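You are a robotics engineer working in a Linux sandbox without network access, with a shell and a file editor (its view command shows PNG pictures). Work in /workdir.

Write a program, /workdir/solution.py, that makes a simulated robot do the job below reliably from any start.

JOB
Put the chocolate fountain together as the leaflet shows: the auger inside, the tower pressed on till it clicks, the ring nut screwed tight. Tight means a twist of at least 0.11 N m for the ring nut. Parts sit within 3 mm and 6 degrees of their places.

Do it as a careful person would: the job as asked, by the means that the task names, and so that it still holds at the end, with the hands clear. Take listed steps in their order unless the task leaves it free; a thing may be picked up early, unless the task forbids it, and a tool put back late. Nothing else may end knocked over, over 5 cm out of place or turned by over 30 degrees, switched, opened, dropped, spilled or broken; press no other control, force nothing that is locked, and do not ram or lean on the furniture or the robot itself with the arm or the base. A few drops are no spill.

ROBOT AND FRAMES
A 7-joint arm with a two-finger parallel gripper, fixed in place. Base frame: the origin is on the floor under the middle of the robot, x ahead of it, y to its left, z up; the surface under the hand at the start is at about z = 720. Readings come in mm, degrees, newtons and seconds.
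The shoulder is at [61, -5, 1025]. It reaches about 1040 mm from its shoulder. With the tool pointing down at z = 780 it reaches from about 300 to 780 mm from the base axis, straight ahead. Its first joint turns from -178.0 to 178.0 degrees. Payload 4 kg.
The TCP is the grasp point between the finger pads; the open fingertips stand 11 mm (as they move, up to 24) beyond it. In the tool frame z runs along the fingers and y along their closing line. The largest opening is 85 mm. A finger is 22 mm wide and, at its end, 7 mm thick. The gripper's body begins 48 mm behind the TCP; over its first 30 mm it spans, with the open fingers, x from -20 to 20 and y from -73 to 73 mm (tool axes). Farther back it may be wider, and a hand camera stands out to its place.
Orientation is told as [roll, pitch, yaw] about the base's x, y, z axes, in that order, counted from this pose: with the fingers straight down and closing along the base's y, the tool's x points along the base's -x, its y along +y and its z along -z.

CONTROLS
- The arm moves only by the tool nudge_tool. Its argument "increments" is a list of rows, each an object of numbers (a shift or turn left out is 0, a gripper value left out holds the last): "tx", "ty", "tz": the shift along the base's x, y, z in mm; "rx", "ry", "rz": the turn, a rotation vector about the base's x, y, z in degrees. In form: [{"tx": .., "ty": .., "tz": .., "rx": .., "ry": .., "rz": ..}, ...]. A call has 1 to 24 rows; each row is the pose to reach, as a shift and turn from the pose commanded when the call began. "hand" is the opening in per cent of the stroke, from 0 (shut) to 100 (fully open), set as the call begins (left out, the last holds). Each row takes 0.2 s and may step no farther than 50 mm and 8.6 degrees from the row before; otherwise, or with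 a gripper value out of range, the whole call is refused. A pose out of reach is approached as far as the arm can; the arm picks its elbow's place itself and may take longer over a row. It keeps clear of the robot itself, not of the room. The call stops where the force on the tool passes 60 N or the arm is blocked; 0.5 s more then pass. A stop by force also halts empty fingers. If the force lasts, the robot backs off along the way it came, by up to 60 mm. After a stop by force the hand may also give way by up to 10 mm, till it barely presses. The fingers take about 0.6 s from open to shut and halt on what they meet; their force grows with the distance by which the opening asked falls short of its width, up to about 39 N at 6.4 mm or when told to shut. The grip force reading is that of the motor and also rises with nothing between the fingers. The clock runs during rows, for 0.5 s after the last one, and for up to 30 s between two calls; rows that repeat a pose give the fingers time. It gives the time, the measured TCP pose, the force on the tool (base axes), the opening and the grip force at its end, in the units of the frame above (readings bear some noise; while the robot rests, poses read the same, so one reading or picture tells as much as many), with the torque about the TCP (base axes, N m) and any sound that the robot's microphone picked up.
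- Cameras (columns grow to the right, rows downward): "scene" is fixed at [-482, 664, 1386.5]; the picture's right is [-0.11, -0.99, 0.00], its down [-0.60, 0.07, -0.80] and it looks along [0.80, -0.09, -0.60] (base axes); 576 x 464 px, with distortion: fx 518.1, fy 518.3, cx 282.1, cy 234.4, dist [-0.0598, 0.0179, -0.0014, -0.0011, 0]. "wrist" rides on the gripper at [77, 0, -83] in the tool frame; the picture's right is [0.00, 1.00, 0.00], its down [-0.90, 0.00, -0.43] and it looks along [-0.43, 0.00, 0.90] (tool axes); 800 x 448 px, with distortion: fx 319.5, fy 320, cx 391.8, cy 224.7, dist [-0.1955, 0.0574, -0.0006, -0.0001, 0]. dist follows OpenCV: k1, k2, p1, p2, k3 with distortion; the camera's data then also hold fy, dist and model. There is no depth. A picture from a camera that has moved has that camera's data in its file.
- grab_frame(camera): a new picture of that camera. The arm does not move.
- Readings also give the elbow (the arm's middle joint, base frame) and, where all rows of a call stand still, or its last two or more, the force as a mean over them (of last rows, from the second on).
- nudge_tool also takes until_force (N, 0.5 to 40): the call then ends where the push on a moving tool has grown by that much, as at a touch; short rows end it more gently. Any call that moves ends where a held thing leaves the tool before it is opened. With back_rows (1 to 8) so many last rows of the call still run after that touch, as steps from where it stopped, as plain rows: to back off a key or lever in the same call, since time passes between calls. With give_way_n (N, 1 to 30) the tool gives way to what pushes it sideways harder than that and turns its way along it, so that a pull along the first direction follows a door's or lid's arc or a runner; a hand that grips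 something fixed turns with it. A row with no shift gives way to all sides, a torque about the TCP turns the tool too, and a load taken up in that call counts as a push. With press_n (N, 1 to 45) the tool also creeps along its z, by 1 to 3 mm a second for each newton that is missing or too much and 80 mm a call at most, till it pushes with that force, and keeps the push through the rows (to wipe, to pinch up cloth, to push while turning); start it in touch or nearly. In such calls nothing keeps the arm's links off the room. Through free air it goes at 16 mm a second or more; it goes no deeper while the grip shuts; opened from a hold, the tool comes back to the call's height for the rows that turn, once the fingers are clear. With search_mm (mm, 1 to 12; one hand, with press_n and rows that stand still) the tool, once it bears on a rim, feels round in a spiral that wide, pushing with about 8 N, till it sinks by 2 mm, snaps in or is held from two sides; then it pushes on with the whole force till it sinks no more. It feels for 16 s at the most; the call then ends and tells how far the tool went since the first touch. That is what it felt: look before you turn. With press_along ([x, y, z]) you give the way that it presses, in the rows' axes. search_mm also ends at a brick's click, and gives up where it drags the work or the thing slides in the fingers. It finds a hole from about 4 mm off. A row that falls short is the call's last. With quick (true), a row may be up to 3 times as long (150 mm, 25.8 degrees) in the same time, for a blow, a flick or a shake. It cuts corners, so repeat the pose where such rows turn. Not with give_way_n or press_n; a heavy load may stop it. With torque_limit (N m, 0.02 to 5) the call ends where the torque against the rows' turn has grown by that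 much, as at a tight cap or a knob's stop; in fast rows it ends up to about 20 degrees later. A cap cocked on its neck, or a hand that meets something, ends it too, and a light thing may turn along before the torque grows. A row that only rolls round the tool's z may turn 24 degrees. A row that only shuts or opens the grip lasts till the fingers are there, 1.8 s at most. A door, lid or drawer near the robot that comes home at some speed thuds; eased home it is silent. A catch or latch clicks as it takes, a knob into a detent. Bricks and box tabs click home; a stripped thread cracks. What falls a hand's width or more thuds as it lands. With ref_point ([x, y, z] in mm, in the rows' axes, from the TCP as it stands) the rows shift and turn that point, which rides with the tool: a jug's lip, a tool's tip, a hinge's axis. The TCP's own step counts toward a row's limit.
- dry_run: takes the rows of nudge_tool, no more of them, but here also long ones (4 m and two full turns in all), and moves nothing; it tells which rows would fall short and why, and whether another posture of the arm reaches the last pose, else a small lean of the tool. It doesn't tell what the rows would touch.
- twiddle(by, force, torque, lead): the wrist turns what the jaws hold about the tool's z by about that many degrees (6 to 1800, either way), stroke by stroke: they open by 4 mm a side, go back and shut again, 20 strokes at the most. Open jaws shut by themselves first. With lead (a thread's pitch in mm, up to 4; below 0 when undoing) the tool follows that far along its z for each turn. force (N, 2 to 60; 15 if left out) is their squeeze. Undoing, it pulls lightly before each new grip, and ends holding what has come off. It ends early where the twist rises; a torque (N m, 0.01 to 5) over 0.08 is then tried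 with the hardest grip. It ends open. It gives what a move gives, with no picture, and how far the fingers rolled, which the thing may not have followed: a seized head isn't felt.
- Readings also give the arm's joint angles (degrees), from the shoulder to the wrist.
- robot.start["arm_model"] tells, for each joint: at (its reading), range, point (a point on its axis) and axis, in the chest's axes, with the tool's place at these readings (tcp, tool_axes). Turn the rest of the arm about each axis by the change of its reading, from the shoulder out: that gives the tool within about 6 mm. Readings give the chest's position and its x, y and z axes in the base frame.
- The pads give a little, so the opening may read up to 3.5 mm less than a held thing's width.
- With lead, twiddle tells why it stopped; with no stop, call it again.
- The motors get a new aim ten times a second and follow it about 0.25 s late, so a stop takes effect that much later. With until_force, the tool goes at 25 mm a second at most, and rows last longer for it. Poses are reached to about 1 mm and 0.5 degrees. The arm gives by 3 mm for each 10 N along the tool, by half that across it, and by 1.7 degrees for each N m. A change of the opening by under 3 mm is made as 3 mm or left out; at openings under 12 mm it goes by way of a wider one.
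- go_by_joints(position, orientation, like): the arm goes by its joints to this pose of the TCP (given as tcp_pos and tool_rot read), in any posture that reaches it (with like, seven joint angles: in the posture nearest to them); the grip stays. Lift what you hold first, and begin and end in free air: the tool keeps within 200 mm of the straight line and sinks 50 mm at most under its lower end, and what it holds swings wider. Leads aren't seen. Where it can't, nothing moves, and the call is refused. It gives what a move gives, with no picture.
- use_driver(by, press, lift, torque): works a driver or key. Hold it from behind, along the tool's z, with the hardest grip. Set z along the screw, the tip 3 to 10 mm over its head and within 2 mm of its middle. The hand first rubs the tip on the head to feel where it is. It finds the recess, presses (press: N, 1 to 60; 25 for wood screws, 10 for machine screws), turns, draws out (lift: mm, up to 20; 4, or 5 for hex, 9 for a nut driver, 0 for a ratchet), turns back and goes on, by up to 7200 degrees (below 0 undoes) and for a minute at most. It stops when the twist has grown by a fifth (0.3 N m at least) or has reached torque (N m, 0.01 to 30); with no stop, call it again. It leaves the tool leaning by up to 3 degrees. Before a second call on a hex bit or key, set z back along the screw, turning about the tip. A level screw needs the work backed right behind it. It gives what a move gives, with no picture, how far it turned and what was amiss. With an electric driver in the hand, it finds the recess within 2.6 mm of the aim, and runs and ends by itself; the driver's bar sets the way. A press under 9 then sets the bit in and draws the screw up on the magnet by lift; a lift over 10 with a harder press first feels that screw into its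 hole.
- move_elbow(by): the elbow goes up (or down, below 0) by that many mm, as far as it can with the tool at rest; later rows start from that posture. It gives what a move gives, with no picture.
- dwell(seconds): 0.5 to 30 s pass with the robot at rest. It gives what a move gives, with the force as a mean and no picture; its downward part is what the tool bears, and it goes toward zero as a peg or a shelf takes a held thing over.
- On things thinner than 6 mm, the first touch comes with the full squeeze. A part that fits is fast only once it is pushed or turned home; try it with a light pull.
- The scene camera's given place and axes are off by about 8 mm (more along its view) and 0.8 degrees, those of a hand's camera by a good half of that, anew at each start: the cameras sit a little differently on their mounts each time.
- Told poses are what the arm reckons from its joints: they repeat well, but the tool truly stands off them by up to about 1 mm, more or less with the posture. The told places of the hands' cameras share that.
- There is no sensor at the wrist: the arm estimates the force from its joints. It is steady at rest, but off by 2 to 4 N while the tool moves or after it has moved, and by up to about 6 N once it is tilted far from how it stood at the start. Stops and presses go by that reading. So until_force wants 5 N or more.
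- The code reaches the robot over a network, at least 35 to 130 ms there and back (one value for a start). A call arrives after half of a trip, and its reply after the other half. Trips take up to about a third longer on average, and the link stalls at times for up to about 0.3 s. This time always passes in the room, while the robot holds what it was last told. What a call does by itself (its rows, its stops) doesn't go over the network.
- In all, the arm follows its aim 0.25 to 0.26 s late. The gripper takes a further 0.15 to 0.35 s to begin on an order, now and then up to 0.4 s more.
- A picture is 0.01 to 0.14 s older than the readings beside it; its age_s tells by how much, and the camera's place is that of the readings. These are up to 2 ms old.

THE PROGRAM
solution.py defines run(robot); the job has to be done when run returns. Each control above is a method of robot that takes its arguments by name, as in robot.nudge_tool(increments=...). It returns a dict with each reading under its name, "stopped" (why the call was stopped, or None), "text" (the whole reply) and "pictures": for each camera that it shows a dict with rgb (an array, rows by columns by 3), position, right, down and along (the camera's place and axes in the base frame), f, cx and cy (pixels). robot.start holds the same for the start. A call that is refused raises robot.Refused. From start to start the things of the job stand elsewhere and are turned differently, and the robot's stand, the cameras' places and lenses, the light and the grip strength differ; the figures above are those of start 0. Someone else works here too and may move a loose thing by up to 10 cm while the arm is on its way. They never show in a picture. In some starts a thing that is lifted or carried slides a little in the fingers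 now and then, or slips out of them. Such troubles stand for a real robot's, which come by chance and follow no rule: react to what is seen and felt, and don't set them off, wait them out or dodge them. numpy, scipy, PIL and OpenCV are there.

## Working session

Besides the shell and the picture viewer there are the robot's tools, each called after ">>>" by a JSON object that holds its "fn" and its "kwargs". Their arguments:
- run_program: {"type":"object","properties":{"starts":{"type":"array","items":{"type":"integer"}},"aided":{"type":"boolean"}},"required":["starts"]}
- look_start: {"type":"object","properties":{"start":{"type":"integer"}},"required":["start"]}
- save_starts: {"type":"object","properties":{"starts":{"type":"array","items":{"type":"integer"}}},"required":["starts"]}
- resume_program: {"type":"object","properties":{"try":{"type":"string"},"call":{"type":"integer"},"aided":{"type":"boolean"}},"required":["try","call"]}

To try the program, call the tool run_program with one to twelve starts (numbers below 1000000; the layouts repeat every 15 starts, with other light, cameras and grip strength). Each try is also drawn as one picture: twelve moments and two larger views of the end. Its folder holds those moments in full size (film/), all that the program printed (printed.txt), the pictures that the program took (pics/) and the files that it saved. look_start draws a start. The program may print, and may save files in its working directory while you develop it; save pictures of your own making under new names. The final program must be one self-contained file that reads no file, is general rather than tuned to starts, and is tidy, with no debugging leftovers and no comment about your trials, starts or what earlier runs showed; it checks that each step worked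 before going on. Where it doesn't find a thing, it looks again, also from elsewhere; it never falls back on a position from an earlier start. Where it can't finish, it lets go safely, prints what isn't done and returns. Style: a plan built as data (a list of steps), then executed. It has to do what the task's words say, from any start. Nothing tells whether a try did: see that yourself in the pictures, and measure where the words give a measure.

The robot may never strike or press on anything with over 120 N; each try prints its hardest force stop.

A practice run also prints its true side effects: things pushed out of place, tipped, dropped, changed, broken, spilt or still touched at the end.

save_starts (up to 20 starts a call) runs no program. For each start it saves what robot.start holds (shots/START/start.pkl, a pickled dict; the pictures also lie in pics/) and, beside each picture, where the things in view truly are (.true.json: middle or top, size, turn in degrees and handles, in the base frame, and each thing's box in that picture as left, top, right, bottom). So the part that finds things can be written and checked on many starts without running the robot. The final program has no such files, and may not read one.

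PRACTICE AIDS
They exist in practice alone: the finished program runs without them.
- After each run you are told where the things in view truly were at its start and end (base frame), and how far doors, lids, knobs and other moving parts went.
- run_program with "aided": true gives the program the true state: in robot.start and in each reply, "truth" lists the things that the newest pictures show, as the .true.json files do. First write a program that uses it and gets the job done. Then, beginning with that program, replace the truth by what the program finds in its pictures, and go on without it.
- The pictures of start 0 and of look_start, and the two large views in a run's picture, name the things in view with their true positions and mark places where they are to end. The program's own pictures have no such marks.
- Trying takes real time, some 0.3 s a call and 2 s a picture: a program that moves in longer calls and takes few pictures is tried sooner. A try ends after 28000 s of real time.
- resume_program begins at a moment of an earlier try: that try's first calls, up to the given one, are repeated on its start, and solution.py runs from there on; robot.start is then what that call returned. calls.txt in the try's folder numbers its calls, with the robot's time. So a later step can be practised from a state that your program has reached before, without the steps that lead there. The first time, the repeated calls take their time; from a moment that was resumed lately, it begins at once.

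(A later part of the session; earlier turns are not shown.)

```bash
cd /workdir; sed -n 1,330p dev/src/h_job.py
```

```text
# ---------------------------------------------------------------- the job

@dataclass(frozen=True)
class Place:
    """Where a part belongs. Heights are those of its foot over the foot of the base.

    The part is lined up anew at each gate on its way down, and goes no lower than the last. Play is how far it may
    sit off the fountain's axis, leeway how far from its seat it may seem to be when it is there. Slack is for
    fitting it to a picture.
    """
    seat: float
    gates: tuple
    play: float
    leeway: float = 2.4
    slack: tuple = (1.5, 1.5, 1.5, 3, 3, 0)


PLACES = {
    "bowl": Place(52, (92, 65, 50), 0.6),
    "auger": Place(60, (100, 82, 50), 0.7, leeway=7, slack=(1.5, 1.5, 0, 3, 3, 0)),
    "tower": Place(55, (200, 186, 120, 66, 53), 0.1),
    "large tier": Place(94, (215, 127, 93), 0.3),
    "medium tier": Place(120, (215, 153, 119), 0.3),
    "small tier": Place(146, (215, 175, 145), 0.3),
    "crown": Place(181, (218, 205, 180.5), 0.5),
    "ring nut": Place(190, (218, 205, 191), 0.3),
}
NUT_TIGHT_HEIGHT, NUT_WIDTH, NUT_TORQUE, THREAD_PITCH = 184.0, 40.0, 0.2, 2.0
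LIFT, CARRY_HEIGHT = 35.0, 45.0
SEARCH_ORDER = ("bowl", "large tier", "medium tier", "small tier", "crown", "ring nut", "auger", "tower")
FEELERS = [np.sqrt(index) * spin(137.5 * index)[:, 0] for index in range(11)]

# Where the wrist camera looks: the spot on the board, the distance, the turn aside and the lean.
OVERVIEW = ((10, 0, 0), 430, 0, 12)
LEAFLET_VIEW = ((300, 0, 90), 420, 0, 45)
FOUNTAIN_VIEW = ((45, 0, 120), 340, 0, 32)
SIDE_VIEWS = (((10, 230, 0), 350, 25, 12), ((50, -250, 0), 350, -25, 12))
FURTHER_VIEWS = (((170, 250, 0), 380, -50, 20), ((170, -250, 0), 380, 50, 20), ((-90, 0, 0), 380, 0, 12),
                 ((0, 430, 0), 380, 0, 12), ((0, -430, 0), 380, 0, 12))


class Job:
    """What is known of the table, and the actions that the plan is made of."""

    def __init__(self, robot):
        self.robot, self.arm = robot, Arm(robot)
        self.world, self.mounted = {}, []
        self.held, self.grip = None, None

    # ------------------------------------------------------------ moving

    def check(self, stopped):
        if self.held and (abs(self.arm.gap - self.grip.width) > 4 or "left the tool" in (stopped or "")):
            name, self.held = self.held, None
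            raise Trouble(f"the {name} has left the fingers")
        if stopped:
            raise Trouble(f"the arm was stopped: {stopped}")

    def feel(self, goal, pace, force):
        """Moves toward the goal, and tells whether the hand or its load met something on the way."""
        stopped = self.arm.glide(goal, pace, until_force=force)
        self.check(stopped if "left the tool" in (stopped or "") else None)
        return bool(stopped)

    def route_to(self, goal):
        load = self.held and (self.held, self.grip.tool.inverse())
        return route(self.arm.joints, goal, self.arm.gap, self.world, load)

    def travel(self, *goals):
        """Goes to the first of the goals to which there is a clear way."""
        for goal in goals:
            postures = self.route_to(goal)
            if postures:
                for posture in postures:
                    self.check(self.arm.swing(posture))
                return
        raise Trouble("there is no clear way for the hand")

    def go_to_view(self, spot, distance, aside, lean):
        board = self.world["board"]
        goals = viewpoints(board.outer(np.array(spot, float)), distance, bearing(board.R[:, 0]) + aside, lean)
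        self.travel(*islice(goals, 12))

    def look_from(self, viewpoint):
        self.go_to_view(*viewpoint)
        return self.arm.look()

    def on_axis(self, height):
        return self.world["base"].shifted(height * UP)

    def height_of(self, pose):
        return pose.p[2] - self.world["base"].p[2]

    def held_pose(self):
        return self.arm.tool @ self.grip.tool.inverse()

    def with_load(self, world):
        return {**world, self.held: self.held_pose()} if self.held else world

    # ------------------------------------------------------------ looking

    def survey(self):
        """Finds the board, the leaflet and the parts, and how the wrist camera sits on its mount."""
        board = self.rough_board()
        self.world = {"board": board, "leaflet": board @ Pose([220, 0, 0])}
        self.arm.set_gap(OPEN)
        views = [self.look_from(view) for view in (OVERVIEW, LEAFLET_VIEW) + SIDE_VIEWS]
        over_base = raised(Pose(board.outer(np.array([35, 0, 100])), hand_turn(bearing(board.p - SHOULDER), 0)), 110)
        for twist in (-115, 0, 115):
            self.travel(over_base @ Pose(R=spin(twist)))
            views.append(self.arm.look())
        world = find_fixtures(board, views)
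        if not world:
            raise Trouble("the fountain's base is not to be seen")
        world["leaflet"] = find_leaflet(views, world)
        for name in SEARCH_ORDER:
            pose = find_part(name, views, world)
            if pose:
                world[name] = pose
        slacks = {"base": FLAT, "board": FLAT, **{name: LOOSE for name in PLACES if name in world}}
        self.world = fit(world, slacks, views, reach=1.5, drift=0.3, remount=True)
        self.arm.mount = views[0].mount
        self.find_missing()

    def rough_board(self):
        board = find_board(View(self.robot.grab_frame(camera="scene")["pictures"]["scene"]))
        for heading in (30, -20, 80, -70):
            if board:
                break
            self.travel(*islice(viewpoints(SHOULDER * [1, 1, 0] + spin(heading) @ [560, 0, BOARD_Z], 520, heading), 5))
            board = find_board(self.arm.look())
        if not board:
            raise Trouble("the kit's board is not to be seen")
        return board

    def find_missing(self):
        """Looks for the parts whose places aren't known, from more and more sides."""
        views = []
        for more in ((OVERVIEW,) + SIDE_VIEWS, FURTHER_VIEWS):
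            missing = [name for name in SEARCH_ORDER if name not in self.world and name != self.held]
            views += [self.look_from(view) for view in more if missing]
            for name in missing:
                pose = find_part(name, views, self.world)
                if pose:
                    self.world[name] = pose

    def take_stock(self):
        """Checks that the loose parts still lie where they did, and finds those that don't."""
        self.go_to_view(*OVERVIEW)
        view = self.look_at_fountain()
        for name in [name for name in PLACES if name in self.world and name not in self.mounted]:
            pose = fit(self.world, {name: (1.5, 1.5, 0.5, 0.5, 0.5, 1)}, [view])[name]
            share, in_view = support(name, pose, [view], self.world)
            if in_view > 0.3 and share < 0.33:
                del self.world[name]
        self.find_missing()

    def look_closely(self, name):
        """Corrects a part's pose from a picture taken just before the hand goes for it."""
        pose, share = located(name, self.world[name], self.arm.look(), self.world, (3, 3, 0, 2, 2, 3), 9)
        if share < FOUND:
            del self.world[name]
            raise Trouble(f"the {name} is no longer where it was")
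        self.world[name] = pose

    def look_at_fountain(self):
        """Takes a picture and places the fountain anew by it, which also makes up for the arm's own error."""
        view, world = self.arm.look(), self.with_load(self.world)
        solid = [name for name in ["base"] + self.mounted if name != "auger"]
        if self.follow_fountain(view) or sum(support(name, world[name], [view], world)[1] for name in solid) < 0.25:
            return view
        soft = view.softened(1.5)
        for shifts, known in ((square(4, 0.4), world), (square(130, 2), {})):
            scores = sum(scan(name, world[name], shifts, [soft], known) * SHAPES[name].radius for name in solid)
            if self.follow_fountain(view, shifts[scores.argmax()]):
                return view
        raise Trouble("the fountain is not where it was")

    def follow_fountain(self, view, shift=np.zeros(3)):
        """Moves the base and the mounted parts to where the picture shows them, if that is near this shift."""
        names = ["base"] + self.mounted
        world = self.with_load({**self.world, **{name: self.world[name].shifted(shift) for name in names}})
        slacks = {name: np.array([1, 1, 0.3, 1, 1, 0]) * PLACES[name].play for name in self.mounted}
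        world = fit(world, {"base": FIXED, **slacks}, [view], reach=4, drift=1.5)
        shares, weights = np.array([support(name, world[name], [view], world) for name in names]).T
        found = shares @ weights > GLIMPSED * weights.sum()
        if found:
            self.world.update({name: self.world[name].shifted(shift - view.drift) for name in names})
        view.place(view.mount, np.zeros(3))
        return found

    def measure_grip(self, view):
        """Finds how the held part sits in the fingers now; it may have slid, or swung about the closing line."""
        name, tool, slack = self.held, self.arm.tool, PLACES[self.held].slack
        pose, share = located(name, self.held_pose(), view, self.world, slack, 9, leans=3)
        if share < GLIMPSED:
            pivot, angles = tool.at(fingertip(self.arm.gap) - 8), steps_within(24, np.degrees(2 / SHAPES[name].reach))
            poses = [self.held_pose().turned(turn(angle * tool.R[:, 1]), pivot) for angle in angles]
            shifts = grid(steps_within(15, 1), (0,), steps_within(15, 1)) @ tool.R.T
            guess = best_of(name, poses, shifts, [view.softened(1.5)], self.world)
            pose, share = located(name, guess, view, self.world, slack, 4)
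            if share < FOUND:
                return
        self.grip = replace(self.grip, tool=pose.inverse() @ tool)

    def find_on_fountain(self, name, view):
        """The part's pose at its seat or anywhere above it, or None. The pale auger is sought at its seat alone."""
        place, seated = PLACES[name], self.on_axis(PLACES[name].seat)
        if name == "auger":
            pose = fit({**self.world, name: seated}, {name: (0.5, 0.5, 0, 0.5, 0.5, 0)}, [view])[name]
            return pose if support(name, pose, [view], self.world)[0] > 0.2 else None
        pose, share = located(name, seated, view, self.world, place.slack, 6, leans=3)
        if share < FOUND:
            shifts = grid((-2, 0, 2), (-2, 0, 2), np.arange(-8, place.gates[0] - place.seat))
            guess = best_of(name, leanings(name, seated), shifts, [view.softened(1.5)], self.world)
            caught, caught_share = located(name, guess, view, self.world, place.slack, 4)
            if caught_share > share + 0.08:
                pose, share = caught, caught_share
        return pose if share > 0.38 else None

    # ------------------------------------------------------------ taking and leaving

    def rise_for(self, name, pose):
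        """How far the part has to go straight up from this pose before it is free."""
        return max(PLACES[name].gates[0] - self.height_of(pose), 10) if self.is_on_axis(pose, 20) else LIFT

    def fitting_grips(self, name, world):
        """The grips with which the part can be put on the fountain, each with the cost of doing so."""
        place = PLACES[name]
        seats = [holds(name, self.on_axis(place.seat), [grip], place.gates[0] - place.seat, world, 30)
                 for grip in GRIPS[name]]
        return [replace(ways[0].grip, cost=ways[0].cost) for ways in seats if ways]

    def picks(self, name, grips, world, least_room=2.0):
        """The holds with these grips on the part where it is now, the best first."""
        return holds(name, world[name], grips, self.rise_for(name, world[name]), world, least_room=least_room)

    def take(self, name, hold):
        """Picks the part up, after a last look at it."""
        seen_at = self.world[name]
        self.travel(backed_off(hold.tool))
        self.arm.set_gap(hold.grip.opening)
        self.look_closely(name)
        pose = self.world[name]
        tool = hold.tool.turned(swing(seen_at.axis, pose.axis), seen_at.p).shifted(pose.p - seen_at.p)
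        if hold_cost(name, hold.grip, tool, LIFT, self.world, least_room=0.8) is None:
            raise Trouble(f"the {name} has to be taken another way")
        self.check(self.arm.glide(backed_off(tool, 10), pace=5, until_force=12))
        self.check(self.arm.glide(tool, pace=2, until_force=12))
        self.arm.settle(tool, 0.6)
        self.arm.set_gap(0)
        del self.world[name]
        if not -3 < self.arm.gap - hold.grip.width < 4.5:
            raise Trouble(f"the fingers did not shut on the {name} as planned")
        self.held, self.grip = name, replace(hold.grip, tool=pose.inverse() @ self.arm.tool, width=self.arm.gap)
        self.check(self.arm.glide(self.arm.tool.shifted(self.rise_for(name, pose) * UP), pace=6))
        self.measure_grip(self.arm.look())

    def release(self):
        """Lets go of the part and draws the hand back along its fingers."""
        self.world[self.held], self.held = self.held_pose(), None
        self.arm.set_gap(self.grip.opening)
        self.arm.draw_back(backed_off(self.arm.tool), pace=8)

    def spare_places(self, name, worlds):
        """Poses on the board at which the part lies free in all these worlds, the roomiest and nearest first."""
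        board, places = self.world["board"], []
        for spot, rest in product(board.outer(grid(steps_within(120, 20), steps_within(300, 20), [0])), rests(name)[0][::3]):
            pose = rest.shifted(spot)
            skin = pose.outer(SHAPES[name].skin[::3])
            if (np.abs(board.inner(skin)[:, :2]) < np.add(BOARD_TOP[-1][:2], (0, 15))).all():
                room = min(distance_of(skin, world, [name, "board"]) for world in worlds)
                places.append((room - 0.15 * abs(np.hypot(*(spot - SHOULDER)[:2]) - 520), room, pose))
        return [pose for _, room, pose in sorted(places, key=lambda place: -place[0]) if room > 8]

    def plan_shift(self, name, grips, later):
        """One of the grips, and the tool pose at which it lays the part where the fitting grips can take it later."""
        fitting, plans = self.fitting_grips(name, later), []
        for pose in self.spare_places(name, (self.world, later)):
            ways = holds(name, pose, grips, LIFT, self.world)
            again = ways and holds(name, pose, fitting, LIFT, later)
            if again:
                plans.append((ways[0].cost + again[0].cost, ways[0]))
            if len(plans) > 5:
                break
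        if not plans:
            raise Trouble(f"there is no room for the {name}")
        return min(plans, key=lambda plan: plan[0])[1]

    def shift(self, name, later):
        """Lays the part somewhere from where it can be put on the fountain, once the world is as later."""
        if not self.held:
            picks = [ways[0] for grip in GRIPS[name] + SHIFTING_GRIPS.get(name, [])
                     if (ways := self.picks(name, [grip], self.world))]
            if not picks:
                raise Trouble(f"the hand can't get at the {name}")
            grips = [replace(pick.grip, cost=pick.cost) for pick in picks]
            chosen = self.plan_shift(name, grips, later).grip
            self.take(name, next(pick for pick in picks if pick.grip.tool is chosen.tool and pick.cost == chosen.cost))
        self.put_down(self.plan_shift(name, [self.grip], later).tool)

    def put_down(self, tool):
        in_part = self.grip.tool
        self.travel(tool.shifted(LIFT * UP))
        self.measure_grip(self.arm.look())
        sunk = min((tool @ grip.inverse()).outer(SHAPES[self.held].skin)[:, 2].min() for grip in (in_part, self.grip.tool))
        self.feel(tool.shifted((BOARD_Z + 5 - sunk) * UP), 5, 8)
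        self.feel(self.arm.tool.shifted(-9 * UP), 1.2, 5)
        name = self.held
        self.release()
        self.world[name] = refined(name, self.world[name], [self.arm.look()], self.world)[0]

    def make_room(self):
        """Moves any part out of the way that the hand could hardly get at once the fountain has grown beside it."""
        later = dict(self.world)
        for name, place in PLACES.items():
            grips = GRIPS[name] + SHIFTING_GRIPS.get(name, [])
            if name in self.world and not self.picks(name, grips, later, 5) and self.picks(name, grips, self.world, 5):
                self.shift(name, later)
            later[name] = self.on_axis(place.seat)

    # ------------------------------------------------------------ building

    def mount(self, name):
        """Puts the part on the fountain, and checks that it sits there."""
        if not self.held:
            self.take_stock()
            if name not in self.world:
```

```bash
cd /workdir; sed -n 331,600p dev/src/h_job.py; cat dev/rec.py dev/mk.sh dev/sum.sh
```

```text
                raise Trouble(f"the {name} is not to be seen")
            if self.is_seated(name, self.world[name]):
                return self.count_as_mounted(name)
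            grips = self.fitting_grips(name, self.world)
            if not self.picks(name, grips, self.world):
                self.shift(name, self.world)
            picks = self.picks(name, grips, self.world)
            if not picks:
                raise Trouble(f"the {name} lies badly")
            self.take(name, picks[0])
        self.insert(name)
        if name == "tower":
            self.press_tower()
        self.release()
        pose = self.find_on_fountain(name, self.look_at_fountain())
        if not pose:
            del self.world[name]
            raise Trouble(f"the {name} is not on the fountain")
        self.world[name] = pose
        if not self.is_seated(name, pose):
            raise Trouble(f"the {name} does not sit right")
        self.count_as_mounted(name)

    def is_on_axis(self, pose, within):
        return np.hypot(*(pose.p - self.world["base"].p)[:2]) < within

    def is_seated(self, name, pose):
        seat, leeway = PLACES[name].seat, PLACES[name].leeway
        return self.is_on_axis(pose, leeway) and abs(self.height_of(pose) - seat) < leeway and pose.tilt < 1.7 * leeway

    def count_as_mounted(self, name):
        self.world[name] = self.on_axis(PLACES[name].seat)
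        self.mounted.append(name)

    def insert(self, name):
        """Lowers the held part to its seat. Where it catches, it is lifted and tried again a little aside."""
        place = PLACES[name]
        rise = place.gates[0] - place.seat
        ways = holds(name, self.on_axis(place.seat), [self.grip], rise, self.world, least_room=0.2)
        if not ways:
            self.shift(name, self.world)
            raise Trouble(f"the {name} had turned in the fingers")
        goals = [way.tool.shifted(rise * UP) for way in ways[:6]]
        if place.gates[0] > 150 and not self.is_on_axis(self.held_pose(), 30):
            self.carry_beside(goals[0])
        self.travel(*goals)
        for gate, end in zip(place.gates, place.gates[1:]):
            for feeler in np.multiply(FEELERS, max(place.play, 0.3)):
                self.line_up(gate, feeler)
                touched = self.lower(gate, end, feeler, steer=end != place.gates[-1])
                height = self.height_of(self.held_pose())
                if not touched or height < place.seat + place.leeway:
                    break
                self.check(self.arm.glide(self.arm.tool.shifted((gate + 1 - height) * UP), pace=4))
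            else:
                raise Trouble(f"the {name} does not go down")
        if height < place.seat - place.leeway:
            raise Trouble(f"the {name} has missed its seat")

    def carry_beside(self, goal):
        """Carries the held part low to a side of the fountain, on its way to the tool pose over it.

        Should it slip, it has not far to fall, and the fountain doesn't throw it toward the table's edge.
        """
        def exposure(postures):
            points = np.array([self.arm.tool.p] + [tool_at(posture).p for posture in postures] + [goal.p])
            return np.linalg.norm(np.diff(points, axis=0), axis=1) @ (points[1:, 2] + points[:-1, 2] - 2 * BOARD_Z)

        board, bulk = self.world["board"], SHAPES["bowl"].radius + SHAPES[self.held].radius
        low = goal.shifted((CARRY_HEIGHT - PLACES[self.held].gates[0]) * UP)
        side = np.copysign(1, board.inner(self.held_pose().p)[1] - board.inner(self.world["base"].p)[1])
        routes = [self.route_to(low.shifted((bulk + room) * board.R @ spin(side * angle)[:, 0]))
                  for room, angle in product((25, 60, 95), (85, 110))]
        for posture in min(filter(None, routes), key=exposure, default=[]):
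            self.check(self.arm.swing(posture))

    def tool_for(self, height, offset):
        """The tool pose, near the present one, that holds the part upright on the fountain's axis at this height."""
        part = self.held_pose()
        return Pose(self.on_axis(height).p + offset, swing(part.axis, UP) @ part.R) @ self.grip.tool

    def line_up(self, height, feeler):
        """Brings the held part over the fountain's axis by sight."""
        for _ in range(3):
            view = self.look_at_fountain()
            self.check(None)
            self.measure_grip(view)
            goal = self.tool_for(height, feeler)
            small = np.linalg.norm(goal.p - self.arm.tool.p) < 4 and angle_between(goal.axis, self.arm.tool.axis) < 2.5
            self.check(self.arm.settle(goal))
            if small:
                break

    def lower(self, start, end, offset, steer):
        """Goes down, and tells whether the part met something. Steered, it is kept on the axis in short legs."""
        legs = int((start - end) / 18) + 1 if steer else 1
        for height in np.linspace(start, end, legs + 1)[1:]:
            if self.feel(self.tool_for(height, offset), 4 if steer else 2, 7):
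                return True
        return False

    def press_tower(self):
        """Pushes down with what the hand holds or stands on, till the tower clicks."""
        for force in (12, 22, 26, 32):
            if not self.arm.tower_clicked:
                self.arm.call("nudge_tool", increments=[{}] * 6, press_n=force, press_along=[0, 0, -1])
        self.arm.ease_off()

    def tips_on_axis(self, axes, height, gap):
        """The tool pose with these axes that has the fingers' ends on the fountain's axis at this height."""
        return Pose(self.on_axis(height + 6).p - (fingertip(gap) - 6) * axes[:, 2], axes)

    def reach_top(self, height, gap):
        """Brings the fingers' ends to this height on the fountain's axis, as upright as they reach there."""
        out = bearing(self.world["base"].p - SHOULDER)
        for lean in (0, 1, 2, 3, 4, 6, 8):
            hovers = [self.tips_on_axis(hand_turn(out, lean + more), 235, gap) for more in (0, 2, 4, 7)]
            in_reach = joints_for(self.tips_on_axis(hand_turn(out, lean), height + 3, gap)) is not None
            if in_reach and any(map(self.route_to, hovers)):
                self.arm.set_gap(gap)
                self.travel(*hovers)
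                self.look_at_fountain()
                tool = self.tips_on_axis(hand_turn(out, lean), height, gap)
                self.check(self.arm.glide(tool, pace=4, until_force=10))
                self.check(self.arm.settle(tool, 0.5))
                return tool
        raise Trouble("the fountain's top is out of reach")

    def keep_tower_clicked(self):
        """Presses the tower home again if it was heard to come loose: on its top, or beside the nut on the crown."""
        if not self.arm.tower_clicked:
            name, gap = ("crown", 46) if "ring nut" in self.mounted else ("tower", 17)
            tool = self.reach_top(PLACES[name].seat + SHAPES[name].height + 6, gap)
            self.arm.glide(tool.shifted(-11 * UP), pace=1.5, until_force=5)
            self.press_tower()
            if name == "crown":
                self.arm.set_gap(gap + 8)
            self.arm.draw_back(backed_off(tool, 30))
        if not self.arm.tower_clicked:
            raise Trouble("the tower does not click")

    def centre_on_nut(self, tool):
        """Centres the open fingers on the ring nut and returns its height.

        Two pictures from opposite sides cancel the camera's own error.
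        """
        name, places = "ring nut", []
        for twist in (85, -85):
            turned = tool @ Pose(R=spin(twist))
            self.arm.roll_to(turned)
            pose, share = located(name, self.world[name], self.arm.look(), self.world, (2, 2, 1.5, 0, 0, 0), 5, leans=0)
            if share < GLIMPSED:
                raise Trouble("the ring nut is not between the fingers")
            places.append(pose.p)
        self.world[name] = nut = Pose(np.mean(places, axis=0))
        self.check(self.arm.settle(Pose(nut.at(15) - (fingertip(NUT_WIDTH) - 5) * turned.axis, turned.R), 0.3))
        return self.height_of(nut)

    def tighten_nut(self):
        """Screws the ring nut down till the twist has risen, and checks that it sits low enough for that.

        A push aside unclicks the tower, so the fingers are centred and shut gently. A loose tower still lets the
        nut run down, but turns with it at the end.
        """
        self.keep_tower_clicked()
        tool, stopped = self.reach_top(NUT_TIGHT_HEIGHT + 15, NUT_WIDTH + 10), ""
        for _ in range(10):
            left = self.centre_on_nut(tool) - NUT_TIGHT_HEIGHT
            if "torque" in stopped or (left < 0.4 and not self.arm.tower_clicked):
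                break
            for gap in (NUT_WIDTH + 3, NUT_WIDTH - 0.4):
                self.arm.set_gap(gap)
            angle = float(np.clip(left / THREAD_PITCH * 360 + 120, 60, 300))
            stopped = self.arm.call("twiddle", by=angle, force=2, torque=NUT_TORQUE, lead=THREAD_PITCH) or ""
            if self.arm.gap < NUT_WIDTH + 8:
                self.arm.set_gap(NUT_WIDTH + 12)
        self.arm.draw_back(backed_off(self.arm.tool, 30))
        if not self.arm.tower_clicked:
            raise Trouble("the tower has come loose")
        if "torque" not in stopped or left > 1:
            raise Trouble("the ring nut is not tight yet")

    def withdraw(self):
        """Takes the hand clear, and checks that everything is still in its place."""
        self.keep_tower_clicked()
        self.go_to_view(*FOUNTAIN_VIEW)
        view = self.look_at_fountain()
        for name in self.mounted:
            pose = fit(self.world, {name: (1, 1, 1, 1, 1, 1)}, [view])[name]
            share, in_view = support(name, pose, [view], self.world)
            if in_view > 0.3 and share < 0.15:
                raise Trouble(f"the {name} is not in its place")

    # ------------------------------------------------------------ when something has gone wrong

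    def back_out(self):
        """Gets the hand into free air, with the part if it holds one."""
        if self.held:
            self.feel(self.arm.tool.shifted(self.rise_for(self.held, self.held_pose()) * UP), 5, 15)
            return
        self.arm.set_gap(self.arm.gap + 12)
        if clearance(self.arm.tool, self.arm.gap, self.world) < 40:
            self.arm.glide(backed_off(self.arm.tool, 45), pace=5, until_force=15)

    def give_up(self):
        """Puts down what the hand holds and takes the hand clear, as far as that can be done."""
        for pose in self.spare_places(self.held, [self.world]) if self.held else ():
            ways = self.held and holds(self.held, pose, [self.grip], LIFT, self.world)
            if ways:
                with suppress(Trouble):
                    self.put_down(ways[0].tool)
        with suppress(Trouble):
            if "board" in self.world and not self.held:
                self.go_to_view(*OVERVIEW)


@dataclass(frozen=True)
class Step:
    aim: str
    action: object
    arguments: tuple = ()
    attempts: int = 3


PLAN = [
    Step("find the kit", Job.survey, attempts=2),
    Step("make room round the base", Job.make_room, attempts=4),
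    Step("put the bowl on the base", Job.mount, ("bowl",), 7),
    Step("stand the auger on the shaft", Job.mount, ("auger",), 7),
    Step("press the tower on over the auger", Job.mount, ("tower",), 7),
    Step("make sure that the tower has clicked", Job.keep_tower_clicked),
    Step("slide the large tier down the tower", Job.mount, ("large tier",), 7),
    Step("slide the medium tier down the tower", Job.mount, ("medium tier",), 7),
    Step("slide the small tier down the tower", Job.mount, ("small tier",), 7),
    Step("put the crown on", Job.mount, ("crown",), 7),
    Step("make sure that the tower is still clicked", Job.keep_tower_clicked),
    Step("set the ring nut on its thread", Job.mount, ("ring nut",), 7),
    Step("screw the ring nut tight", Job.tighten_nut, attempts=14),
    Step("check the fountain with the hand clear", Job.withdraw, attempts=2),
]


def carry_out(job, step):
    for _ in range(step.attempts):
        try:
            step.action(job, *step.arguments)
            return True
        except Trouble as trouble:
            print(f"{step.aim}: {trouble}")
            with suppress(Trouble):
                job.back_out()
    return False


def run(robot):
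    job = Job(robot)
    for index, step in enumerate(PLAN):
        if not carry_out(job, step):
            job.give_up()
            print("Not done: " + "; ".join(later.aim for later in PLAN[index:]) + ".")
            return
    print("The fountain is put together.")


# ---- practice recorder
import pickle as _pickle, traceback as _tb, time as _time
np.set_printoptions(suppress=True, precision=1, linewidth=200)
_LOG, _SNAPS, _TRUTH = [], [], {}
_NAMES = {'fountain base': 'base', 'fountain bowl': 'bowl', 'fountain tower': 'tower', 'chocolate fountain kit board': 'board', 'chocolate fountain leaflet': 'leaflet'}
def _say(*a): _LOG.append(f'[{len(_R.log) - 1} p{len(_SNAPS) - 1} {_R.t:.0f}s] ' + ' '.join(str(x) for x in a))
def _lean(rep): return {k: rep[k] for k in rep.keys() if k not in ('pictures', 'arm_model')}
class _Rec:
    def __init__(s, robot):
        s._r = robot; s.start = robot.start; s.Refused = robot.Refused; s.log = [('start', {}, _lean(robot.start))]; s.t = 0
    def __getattr__(s, name):
        def f(**kw):
            try: rep = getattr(s._r, name)(**kw)
            except s.Refused as e:
                s.log.append((name, kw, str(e))); _say('REFUSED', name, e); raise
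            s.log.append((name, kw, _lean(rep))); s.t = rep.get('time', s.t)
            if name == 'grab_frame':
                _TRUTH.clear(); _TRUTH.update({_NAMES.get(t['name'], t['name']): t for t in rep.get('truth') or []})
                j = _JOB[0]; P = lambda p: (p.p, p.R)
                _SNAPS.append(dict(i=len(s.log) - 1, cam=kw['camera'], world={n: P(p) for n, p in j.world.items()}, held=j.held, mounted=list(j.mounted),
                                   grip=j.grip and (P(j.grip.tool), j.grip.width, j.grip.opening, j.grip.cost), mount=P(j.arm.mount), tool=P(j.arm.tool), gap=j.arm.gap, joints=j.arm.joints, truth=dict(_TRUTH)))
            if rep.get('heard') or rep.get('stopped') or name == 'twiddle':
                _say(name, 'heard', rep.get('heard'), '|', (rep.get('stopped') or '').replace('the force on the tool changed by as much as was asked', 'TOUCH').split('; the commanded')[0][:110], rep.get('tcp_pos'), rep.get('ft_force'), rep.get('finger_gap'), rep.get('fingers rolled', ''))
            return rep
        return f
_JOB = []
def _wrap(name, after=None, before=None):
    f = getattr(Job, name)
    def g(self, *a, **k):
        b = before(self, *a) if before else None
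        r = f(self, *a, **k)
        if after: after(self, r, b, *a)
        return r
    setattr(Job, name, g)
def _d(a, b): return f'{a.p - b.p} {angle_between(a.axis, b.axis):.1f}deg'
def _sh(n, s): return '%.2f' % support(n, s.world[n], [_V[0]], s.world)[0]
_V = [None]; _look = Arm.look
def _lk(s): _V[0] = _look(s); return _V[0]
Arm.look = _lk
def _err(n, p): return f"ERR {p.outer(SHAPES[n].middle) - _TRUTH[n]['centre']} tilt {p.tilt:.0f}/{_TRUTH[n]['tilt']}" if n in _TRUTH and p else ''
_wrap('__init__', before=lambda s, r: _JOB.insert(0, s))
_wrap('take', before=lambda s, n, h: _say('TAKE', n, 'cost %.0f' % h.cost, 'lean %.0f' % angle_between(h.tool.axis, -UP), 'open', h.grip.opening, joints_for(h.tool).round()), after=lambda s, r, b, n, h: _say('  gap', s.grip.width))
_wrap('look_closely', before=lambda s, n: s.world[n], after=lambda s, r, b, n: _say('  close look', _sh(n, s), _d(s.world[n], b), _err(n, s.world[n])))
def _mg(s, r, b, v):
    t = s.arm.tool.shifted(v.drift); p = t @ s.grip.tool.inverse()
    _say('  grip', _d(s.grip.tool.inverse(), b.inverse()), 'sup %.2f' % support(s.held, p, [v], s.world)[0], 'at', p.p - s.world['base'].p, 'tilt %.1f' % p.tilt, _err(s.held, p))
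_wrap('measure_grip', before=lambda s, v: s.grip.tool, after=_mg)
def _at(s): p = s.arm.tool @ s.grip.tool.inverse(); return p.p - s.world['base'].p
_low = Job.lower
def _lower(s, a, e, o, *m, **k):
    b = _at(s) - o; r = _low(s, a, e, o, *m, **k); _say('  lower', b, '->', _at(s) - o, 'F', s.arm.force); return r
Job.lower = _lower
_wrap('find_on_fountain', after=lambda s, r, b, n, v: _say('  SEAT', n, r and (_d(r, s.on_axis(PLACES[n].seat)), '%.2f' % support(n, r, [v], s.world)[0]), _err(n, r), _err('base', s.world['base'])))
_wrap('centre_on_nut', after=lambda s, r, b, t: _say('  NUT h %.1f' % r, s.world['ring nut'].p - s.world['base'].p, 'tool', s.arm.tool.inner(s.world['ring nut'].at(15)), 'J7 %.0f' % s.arm.joints[6], _err('ring nut', s.world['ring nut'])))
_wrap('put_down', before=lambda s, t: _say('PUT DOWN', s.held, t.p))
_wrap('find_missing', before=lambda s: [n for n in PLACES if n not in s.world], after=lambda s, r, b: b and _say('SEARCHED', {n: n in s.world and (s.world[n].outer(SHAPES[n].middle).round().tolist(), round(s.world[n].tilt)) for n in b}))
_run = run; _print = print
def print(*a): _print(*a); _say('>>>', *a)
def run(robot):
    global _R
    _R = _Rec(robot); t0 = _time.process_time()
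    try: _run(_R)
    except Exception: print(_tb.format_exc())
    finally:
        _say('CPU %.0f s' % (_time.process_time() - t0))
        open('log.txt', 'w').write('\n'.join(_LOG) + '\n')
        _pickle.dump((_R.log, _SNAPS), open('snaps.pkl', 'wb'))
cd /workdir; if [ "$1" = final ]; then cat dev/src/*.py > solution.py; else cat dev/src/*.py dev/rec.py > solution.py; fi; python3 -m py_compile solution.py && wc -l solution.py
# usage: sum.sh RUN  -> the notable lines of each try's log
for d in /workdir/runs/$1_*; do echo "== $(basename $d)"; grep -E ">>>|heard (pop|snap|[a-mo-z])|REFUSED|SEARCHED|PUT DOWN|CPU" $d/log.txt | sed 's/nudge_tool heard//; s/the commanded.*//; s/ | .*//' | cut -c1-170 | head -${2:-22}; done
```

```bash
cd /workdir; sh dev/mk.sh; cat dev/load.py dev/ed.py dev/mkexp.py
```

```text
1665 solution.py
import glob,pickle,sys,time
for _f in sorted(glob.glob('/workdir/dev/src/*.py')): exec(compile(open(_f).read(),_f,'exec'))
from PIL import Image
np.set_printoptions(suppress=True,precision=2,linewidth=200)
def log_of(run): return pickle.load(open(glob.glob(f'/workdir/runs/{run}*')[0]+'/log.pkl','rb'))
def view_of(l,mount=Pose()):
    tool=Pose(l['p'],l['R']); cov=[(b,tool) for b in fingers(round(l.get('gap',85)),2.0)+[PALM]] if l.get('cam','wrist')=='wrist' else []
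    v=View(l['pic'],mount if l.get('cam','wrist')=='wrist' else Pose(),cov); v.rgb=l['pic']['rgb']; v.tool=tool; return v
def overlay(v,world,names=None,k=1.0,box=None,dot=1):
    x0,y0,x1,y1=box or (0,0,*v.size); M=np.array([[k,0,-k*x0],[0,k,-k*y0]],float)
    im=cv2.warpAffine(v.rgb,M,(int(k*(x1-x0)),int(k*(y1-y0))),flags=cv2.INTER_CUBIC)
    for n in names or world:
        P,N,s=v.trace(SHAPES[n],world[n],bodies_of(world,[n]),4)
        for u in v.project(P)@M[:,:2].T+M[:,2]: cv2.circle(im,tuple(np.round(u*8).astype(int)),8*dot-3,(0,80,255),-1,cv2.LINE_AA,3)
    return im
def zoom(v,world,n,size=420,names=None):
    P,N,s=v.trace(SHAPES[n],world[n],[],4)
    if len(P)==0: return np.zeros((size,size,3),np.uint8)
    uv=v.project(P); c=(uv.min(0)+uv.max(0))/2; h=(uv.max(0)-uv.min(0)).max()/2+10
    im=overlay(v,world,names or [n],size/2/h,(c[0]-h,c[1]-h,c[0]+h,c[1]+h)); return cv2.resize(im,(size,size))
def sheet(ims,cols,out='/tmp/m.png'):
    h=max(i.shape[0] for i in ims); w=max(i.shape[1] for i in ims); W=np.zeros((h*((len(ims)+cols-1)//cols),w*cols,3),np.uint8)
    for j,i in enumerate(ims): W[j//cols*h:j//cols*h+i.shape[0],j%cols*w:j%cols*w+i.shape[1]]=i
    Image.fromarray(W).save(out)
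TRUE={'fountain base':'base','fountain bowl':'bowl','fountain tower':'tower','chocolate fountain kit board':'board','chocolate fountain leaflet':'leaflet'}
DEBUG=False
def rec_of(run): return pickle.load(open(sorted(glob.glob(f'/workdir/runs/*{run}'))[-1]+'/rec.pkl','rb'))
def shots_of(rec):
    out=[]; truth={}
    for i,(n,kw,r) in enumerate(rec):
        if isinstance(r,str): continue
        if 'tcp_pos' in r: last=r
        for t in r.get('truth') or []: truth[TRUE.get(t['name'],t['name'])]=t
        if n=='grab_frame':
            R=Rotation.from_euler('xyz',last['tool_rot'],degrees=True).as_matrix()@TOOL_DOWN
            out.append(dict(i=i,cam=kw['camera'],pic=r['pictures'][kw['camera']],p=np.array(last['tcp_pos']),R=R,gap=last['finger_gap'],truth=dict(truth)))
    return out
import json,os
def run_dir(run): return sorted(glob.glob(f'/workdir/runs/*{run}*' if run[0]!='s' else f'/workdir/runs/*{run}'))[-1]
def snaps_of(run):
    d=run_dir(run); log,S=pickle.load(open(d+'/snaps.pkl','rb'))
    files=sorted((f for f in glob.glob(d+'/pics/*.png') if not os.path.basename(f).startswith('000')),key=lambda f:int(os.path.basename(f).split('_')[0]))
    assert len(files)==len(S),(len(files),len(S))
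    for s,f in zip(S,files): s['file']=f
    return log,S
class _Arm: pass
def job_at(s):
    d=json.load(open(s['file'][:-4]+'.json')); d['rgb']=np.array(Image.open(s['file']).convert('RGB'))
    j=Job.__new__(Job); j.arm=_Arm(); j.arm.tool=Pose(*s['tool']); j.arm.gap=s['gap']; j.arm.mount=Pose(*s['mount']); j.arm.joints=s['joints']
    j.world={n:Pose(*p) for n,p in s['world'].items()}; j.held=s['held']; j.mounted=list(s['mounted']); j.grip=s['grip'] and Grip(Pose(*s['grip'][0]),*s['grip'][1:])
    v=view_of(dict(pic=d,p=j.arm.tool.p,R=j.arm.tool.R,gap=s['gap'],cam=s['cam']),j.arm.mount); j.arm.look=lambda:v
    return j,v
def full_world(j,v):
    w=dict(j.world)
    if j.held: w[j.held]=j.arm.tool.shifted(v.drift)@j.grip.tool.inverse()
    return w
import re
def sub(f,a,b):
    s=open(f).read(); assert s.count(a)==1,(f,a,s.count(a)); open(f,'w').write(s.replace(a,b))
def method(f,name,new,indent='    '):
    s=open(f).read(); m=re.search(rf'^{indent}def {name}\(.*?(?=^\n?{indent}(def |# ---|@)|^\n\n\S|\Z)',s,re.S|re.M); assert m,name
    open(f,'w').write(s[:m.start()]+(new.strip('\n')+'\n' if new else '')+s[m.end()+(0 if new else 1):])
def func(f,name,new):
    s=open(f).read(); m=re.search(rf'^def {name}\(.*?(?=^\n\n\S|\Z)',s,re.S|re.M); assert m,name
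    open(f,'w').write(s[:m.start()]+(new.strip('\n')+'\n' if new else '')+s[m.end()+(0 if new else 2):])
A,B,C,D,E,F,G,H=[f'/workdir/dev/src/{n}.py' for n in 'a_base b_shapes c_vision d_hand e_arm f_find g_grips h_job'.split()]; R='/workdir/dev/rec.py'
# usage: mkexp.py RUN PICINDEX EXPFILE  -> solution.py that restores the job's state as at that picture; prints the call to resume from
import sys,pickle,glob,base64
exec(open('/workdir/dev/load.py').read())
log,S=snaps_of(sys.argv[1]); s=dict(S[int(sys.argv[2])]); s.pop('truth')
src=''.join(open(f).read() for f in sorted(glob.glob('/workdir/dev/src/*.py')))
L=lambda x: [L(y) for y in x] if isinstance(x,(tuple,list)) else x.tolist() if hasattr(x,'tolist') else {k:L(v) for k,v in x.items()} if isinstance(x,dict) else x
src+=f'''
_S={L(s)!r}
def restored(robot):
    j=Job(robot); j.arm.mount=Pose(*_S['mount']); j.world={{n:Pose(*p) for n,p in _S['world'].items()}}; j.held=_S['held']; j.mounted=list(_S['mounted'])
    j.grip=_S['grip'] and Grip(Pose(*_S['grip'][0]),*_S['grip'][1:]); j.arm.tower_clicked='tower' in j.mounted
    return j
'''+open(sys.argv[3]).read()+open('/workdir/dev/rec.py').read()
open('/workdir/solution.py','w').write(src); compile(src,'x','exec'); print('resume',run_dir(sys.argv[1]),'call',s['i']-1)
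```

>>> {"fn": "run_program", "kwargs": {"starts": [54,57,45,60,61,62], "aided": true}}

```text
start 54: the program ran to its end; ended at 1025 s after 610 calls; force stops 0; side effects: none; picture: runs/047_start54/film.png
truly, at the start (base frame, mm): crown middle [86.0, 605.0, 731.0], turned 155.0 degrees; fountain bowl middle [248.0, 636.0, 745.0], turned -45.0 degrees; auger middle [530.0, 417.0, 787.0], turned -45.0 degrees; large tier middle [475.0, 204.0, 739.0], turned 12.0 degrees; medium tier middle [216.0, 484.0, 739.0], turned -45.0 degrees; small tier middle [371.0, 322.0, 739.0], turned -45.0 degrees; fountain tower middle [630.0, 376.0, 748.0], turned -54.0 degrees; ring nut middle [239.0, 375.0, 737.0], turned -68.0 degrees
truly, at the end (base frame, mm): crown middle [393.0, 493.0, 912.0], turned 124.0 degrees; fountain bowl middle [393.0, 492.0, 797.0], turned -79.0 degrees; auger middle [393.0, 492.0, 847.0], turned -22.0 degrees; large tier middle [393.0, 492.0, 834.0], turned 43.0 degrees; medium tier middle [393.0, 492.0, 860.0], turned 136.0 degrees; small tier middle [393.0, 492.0, 886.0], turned 167.0 degrees; fountain tower middle [393.0, 492.0, 854.0], turned -116.0 degrees; ring nut middle [393.0, 492.0, 921.0], turned 84.0 degrees; fountain base middle [393.0, 492.0, 763.0], turned -45.0 degrees; chocolate fountain kit board middle [361.0, 460.0, 730.0], turned -45.0 degrees
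put the crown on: the fingers did not shut on the crown as planned
screw the ring nut tight: the tower has come loose
screw the ring nut tight: the tower has come loose
The fountain is put together.

start 57: the program ran to its end; ended at 944 s after 508 calls; force stops 0; side effects: none; picture: runs/047_start57/film.png
truly, at the start (base frame, mm): crown middle [467.0, 548.0, 731.0], turned -25.0 degrees; fountain bowl middle [675.0, 485.0, 745.0], turned -4.0 degrees; auger middle [670.0, 120.0, 787.0], turned -90.0 degrees; large tier middle [561.0, -46.0, 739.0], turned -151.0 degrees; medium tier middle [495.0, 390.0, 739.0], turned -90.0 degrees; small tier middle [471.0, 195.0, 739.0], turned -67.0 degrees; fountain tower middle [733.0, -28.0, 747.0], turned 49.0 degrees; ring nut middle [742.0, 250.0, 735.0], turned 119.0 degrees; fountain base middle [625.0, 270.0, 763.0], turned -90.0 degrees; chocolate fountain kit board middle [580.0, 270.0, 730.0], turned -90.0 degrees
truly, at the end (base frame, mm): crown middle [467.0, 548.0, 731.0], turned -25.0 degrees; fountain bowl middle [626.0, 271.0, 797.0], turned -58.0 degrees; auger middle [625.0, 270.0, 847.0], turned -71.0 degrees; large tier middle [626.0, 270.0, 834.0], turned -98.0 degrees; medium tier middle [626.0, 271.0, 860.0], turned -105.0 degrees; small tier middle [518.0, 163.0, 751.0], turned -127.0 degrees; fountain tower middle [625.0, 270.0, 854.0], turned -138.0 degrees; ring nut middle [559.0, 151.0, 737.0], turned -40.0 degrees; fountain base middle [625.0, 270.0, 763.0], turned -90.0 degrees; chocolate fountain kit board middle [580.0, 270.0, 730.0], turned -90.0 degrees
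slide the large tier down the tower: the large tier has left the fingers
slide the small tier down the tower: the small tier has left the fingers
slide the small tier down the tower: the small tier is not to be seen
slide the small tier down the tower: the small tier is not to be seen
slide the small tier down the tower: the small tier is not to be seen
slide the small tier down the tower: the small tier is not to be seen
slide the small tier down the tower: the small tier is not to be seen
slide the small tier down the tower: the small tier is not to be seen
Not done: slide the small tier down the tower; put the crown on; make sure that the tower is still clicked; set the ring nut on its thread; screw the ring nut tight; check the fountain with the hand clear.

start 45: the program ran to its end; ended at 991 s after 576 calls; force stops 0; side effects: none; picture: runs/047_start45/film.png
truly, at the start (base frame, mm): crown middle [2.0, 691.0, 731.0], turned 21.0 degrees; fountain bowl middle [177.0, 778.0, 745.0], turned -45.0 degrees; auger middle [460.0, 559.0, 787.0], turned -45.0 degrees; large tier middle [421.0, 392.0, 739.0], turned -45.0 degrees; medium tier middle [145.0, 626.0, 739.0], turned -45.0 degrees; small tier middle [265.0, 455.0, 739.0], turned 13.0 degrees; fountain tower middle [544.0, 439.0, 748.0], turned 160.0 degrees; ring nut middle [331.0, 328.0, 734.0], turned -134.0 degrees
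truly, at the end (base frame, mm): crown middle [322.0, 633.0, 912.0], turned -99.0 degrees; fountain bowl middle [322.0, 634.0, 797.0], turned -78.0 degrees; auger middle [322.0, 633.0, 847.0], turned -30.0 degrees; large tier middle [322.0, 634.0, 834.0], turned 170.0 degrees; medium tier middle [322.0, 634.0, 860.0], turned -154.0 degrees; small tier middle [322.0, 634.0, 886.0], turned 144.0 degrees; fountain tower middle [322.0, 633.0, 854.0], turned 163.0 degrees; ring nut middle [322.0, 633.0, 921.0], turned -142.0 degrees; fountain base middle [322.0, 633.0, 763.0], turned -45.0 degrees; chocolate fountain kit board middle [290.0, 601.0, 730.0], turned -45.0 degrees; chocolate fountain leaflet middle [437.0, 834.0, 853.0], turned -44.0 degrees
slide the large tier down the tower: the large tier has left the fingers
screw the ring nut tight: the tower has come loose
The fountain is put together.

start 60: the program ran to its end; ended at 966 s after 562 calls; force stops 0; side effects: none; picture: runs/047_start60/film.png
truly, at the start (base frame, mm): crown middle [2.0, 691.0, 731.0], turned 21.0 degrees; fountain bowl middle [177.0, 778.0, 745.0], turned -45.0 degrees; auger middle [460.0, 559.0, 787.0], turned -45.0 degrees; large tier middle [421.0, 392.0, 739.0], turned -45.0 degrees; medium tier middle [145.0, 626.0, 739.0], turned -45.0 degrees; small tier middle [265.0, 455.0, 739.0], turned 13.0 degrees; fountain tower middle [544.0, 439.0, 748.0], turned 160.0 degrees; ring nut middle [331.0, 328.0, 734.0], turned -134.0 degrees; chocolate fountain kit board middle [290.0, 601.0, 730.0], turned -45.0 degrees
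truly, at the end (base frame, mm): crown middle [322.0, 633.0, 912.0], turned -143.0 degrees; fountain bowl middle [322.0, 633.0, 797.0], turned -79.0 degrees; auger middle [322.0, 633.0, 847.0], turned -30.0 degrees; large tier middle [322.0, 633.0, 834.0], turned 14.0 degrees; medium tier middle [322.0, 633.0, 860.0], turned 162.0 degrees; small tier middle [322.0, 633.0, 886.0], turned 100.0 degrees; fountain tower middle [322.0, 633.0, 854.0], turned 124.0 degrees; ring nut middle [322.0, 633.0, 921.0], turned -107.0 degrees; fountain base middle [322.0, 633.0, 763.0], turned -45.0 degrees; chocolate fountain kit board middle [290.0, 601.0, 730.0], turned -45.0 degrees; chocolate fountain leaflet middle [437.0, 834.0, 853.0], turned -44.0 degrees
screw the ring nut tight: the tower has come loose
The fountain is put together.

start 61: the program ran to its end; ended at 1137 s after 665 calls; force stops 0; side effects: none; picture: runs/047_start61/film.png
truly, at the start (base frame, mm): crown middle [440.0, 479.0, 731.0], turned 151.0 degrees; fountain bowl middle [625.0, 425.0, 745.0], turned -90.0 degrees; auger middle [670.0, 70.0, 787.0], turned -90.0 degrees; large tier middle [468.0, -52.0, 739.0], turned -83.0 degrees; medium tier middle [495.0, 340.0, 739.0], turned -90.0 degrees; small tier middle [451.0, 143.0, 739.0], turned -25.0 degrees; fountain tower middle [677.0, -75.0, 748.0], turned 3.0 degrees; ring nut middle [738.0, 179.0, 735.0], turned -97.0 degrees; chocolate fountain kit board middle [580.0, 220.0, 730.0], turned -90.0 degrees; fountain base middle [625.0, 220.0, 763.0], turned -90.0 degrees
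truly, at the end (base frame, mm): crown middle [626.0, 220.0, 912.0], turned 64.0 degrees; fountain bowl middle [625.0, 220.0, 797.0], turned -132.0 degrees; auger middle [625.0, 220.0, 847.0], turned -81.0 degrees; large tier middle [625.0, 221.0, 834.0], turned -83.0 degrees; medium tier middle [625.0, 220.0, 860.0], turned 160.0 degrees; small tier middle [625.0, 220.0, 886.0], turned 149.0 degrees; fountain tower middle [625.0, 220.0, 854.0], turned -177.0 degrees; ring nut middle [625.0, 220.0, 921.0], turned -3.0 degrees; fountain base middle [625.0, 220.0, 763.0], turned -90.0 degrees; chocolate fountain kit board middle [580.0, 220.0, 730.0], turned -90.0 degrees
slide the large tier down the tower: there is no clear way for the hand
screw the ring nut tight: the tower has come loose
screw the ring nut tight: the tower has come loose
screw the ring nut tight: the tower has come loose
The fountain is put together.

start 62: the program ran to its end; ended at 1137 s after 660 calls; force stops 0; side effects: none; picture: runs/047_start62/film.png
truly, at the start (base frame, mm): crown middle [426.0, 480.0, 725.0], turned 155.0 degrees; fountain bowl middle [575.0, 325.0, 745.0], turned -90.0 degrees; auger middle [620.0, -30.0, 787.0], turned -91.0 degrees; large tier middle [429.0, -167.0, 739.0], turned 44.0 degrees; medium tier middle [445.0, 240.0, 739.0], turned -90.0 degrees; small tier middle [426.0, 47.0, 739.0], turned -173.0 degrees; fountain tower middle [590.0, -77.0, 748.0], turned 95.0 degrees; ring nut middle [688.0, -244.0, 731.0], turned -43.0 degrees
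truly, at the end (base frame, mm): crown middle [575.0, 120.0, 912.0], turned -177.0 degrees; fountain bowl middle [576.0, 121.0, 797.0], turned -130.0 degrees; auger middle [575.0, 120.0, 847.0], turned -82.0 degrees; large tier middle [576.0, 120.0, 834.0], turned 7.0 degrees; medium tier middle [575.0, 120.0, 860.0], turned 92.0 degrees; small tier middle [575.0, 121.0, 886.0], turned 25.0 degrees; fountain tower middle [575.0, 120.0, 854.0], turned -98.0 degrees; ring nut middle [575.0, 120.0, 921.0], turned 10.0 degrees; fountain base middle [575.0, 120.0, 763.0], turned -90.0 degrees; chocolate fountain kit board middle [530.0, 120.0, 730.0], turned -90.0 degrees
screw the ring nut tight: the tower has come loose
screw the ring nut tight: the tower has come loose
screw the ring nut tight: the tower has come loose
The fountain is put together.
```

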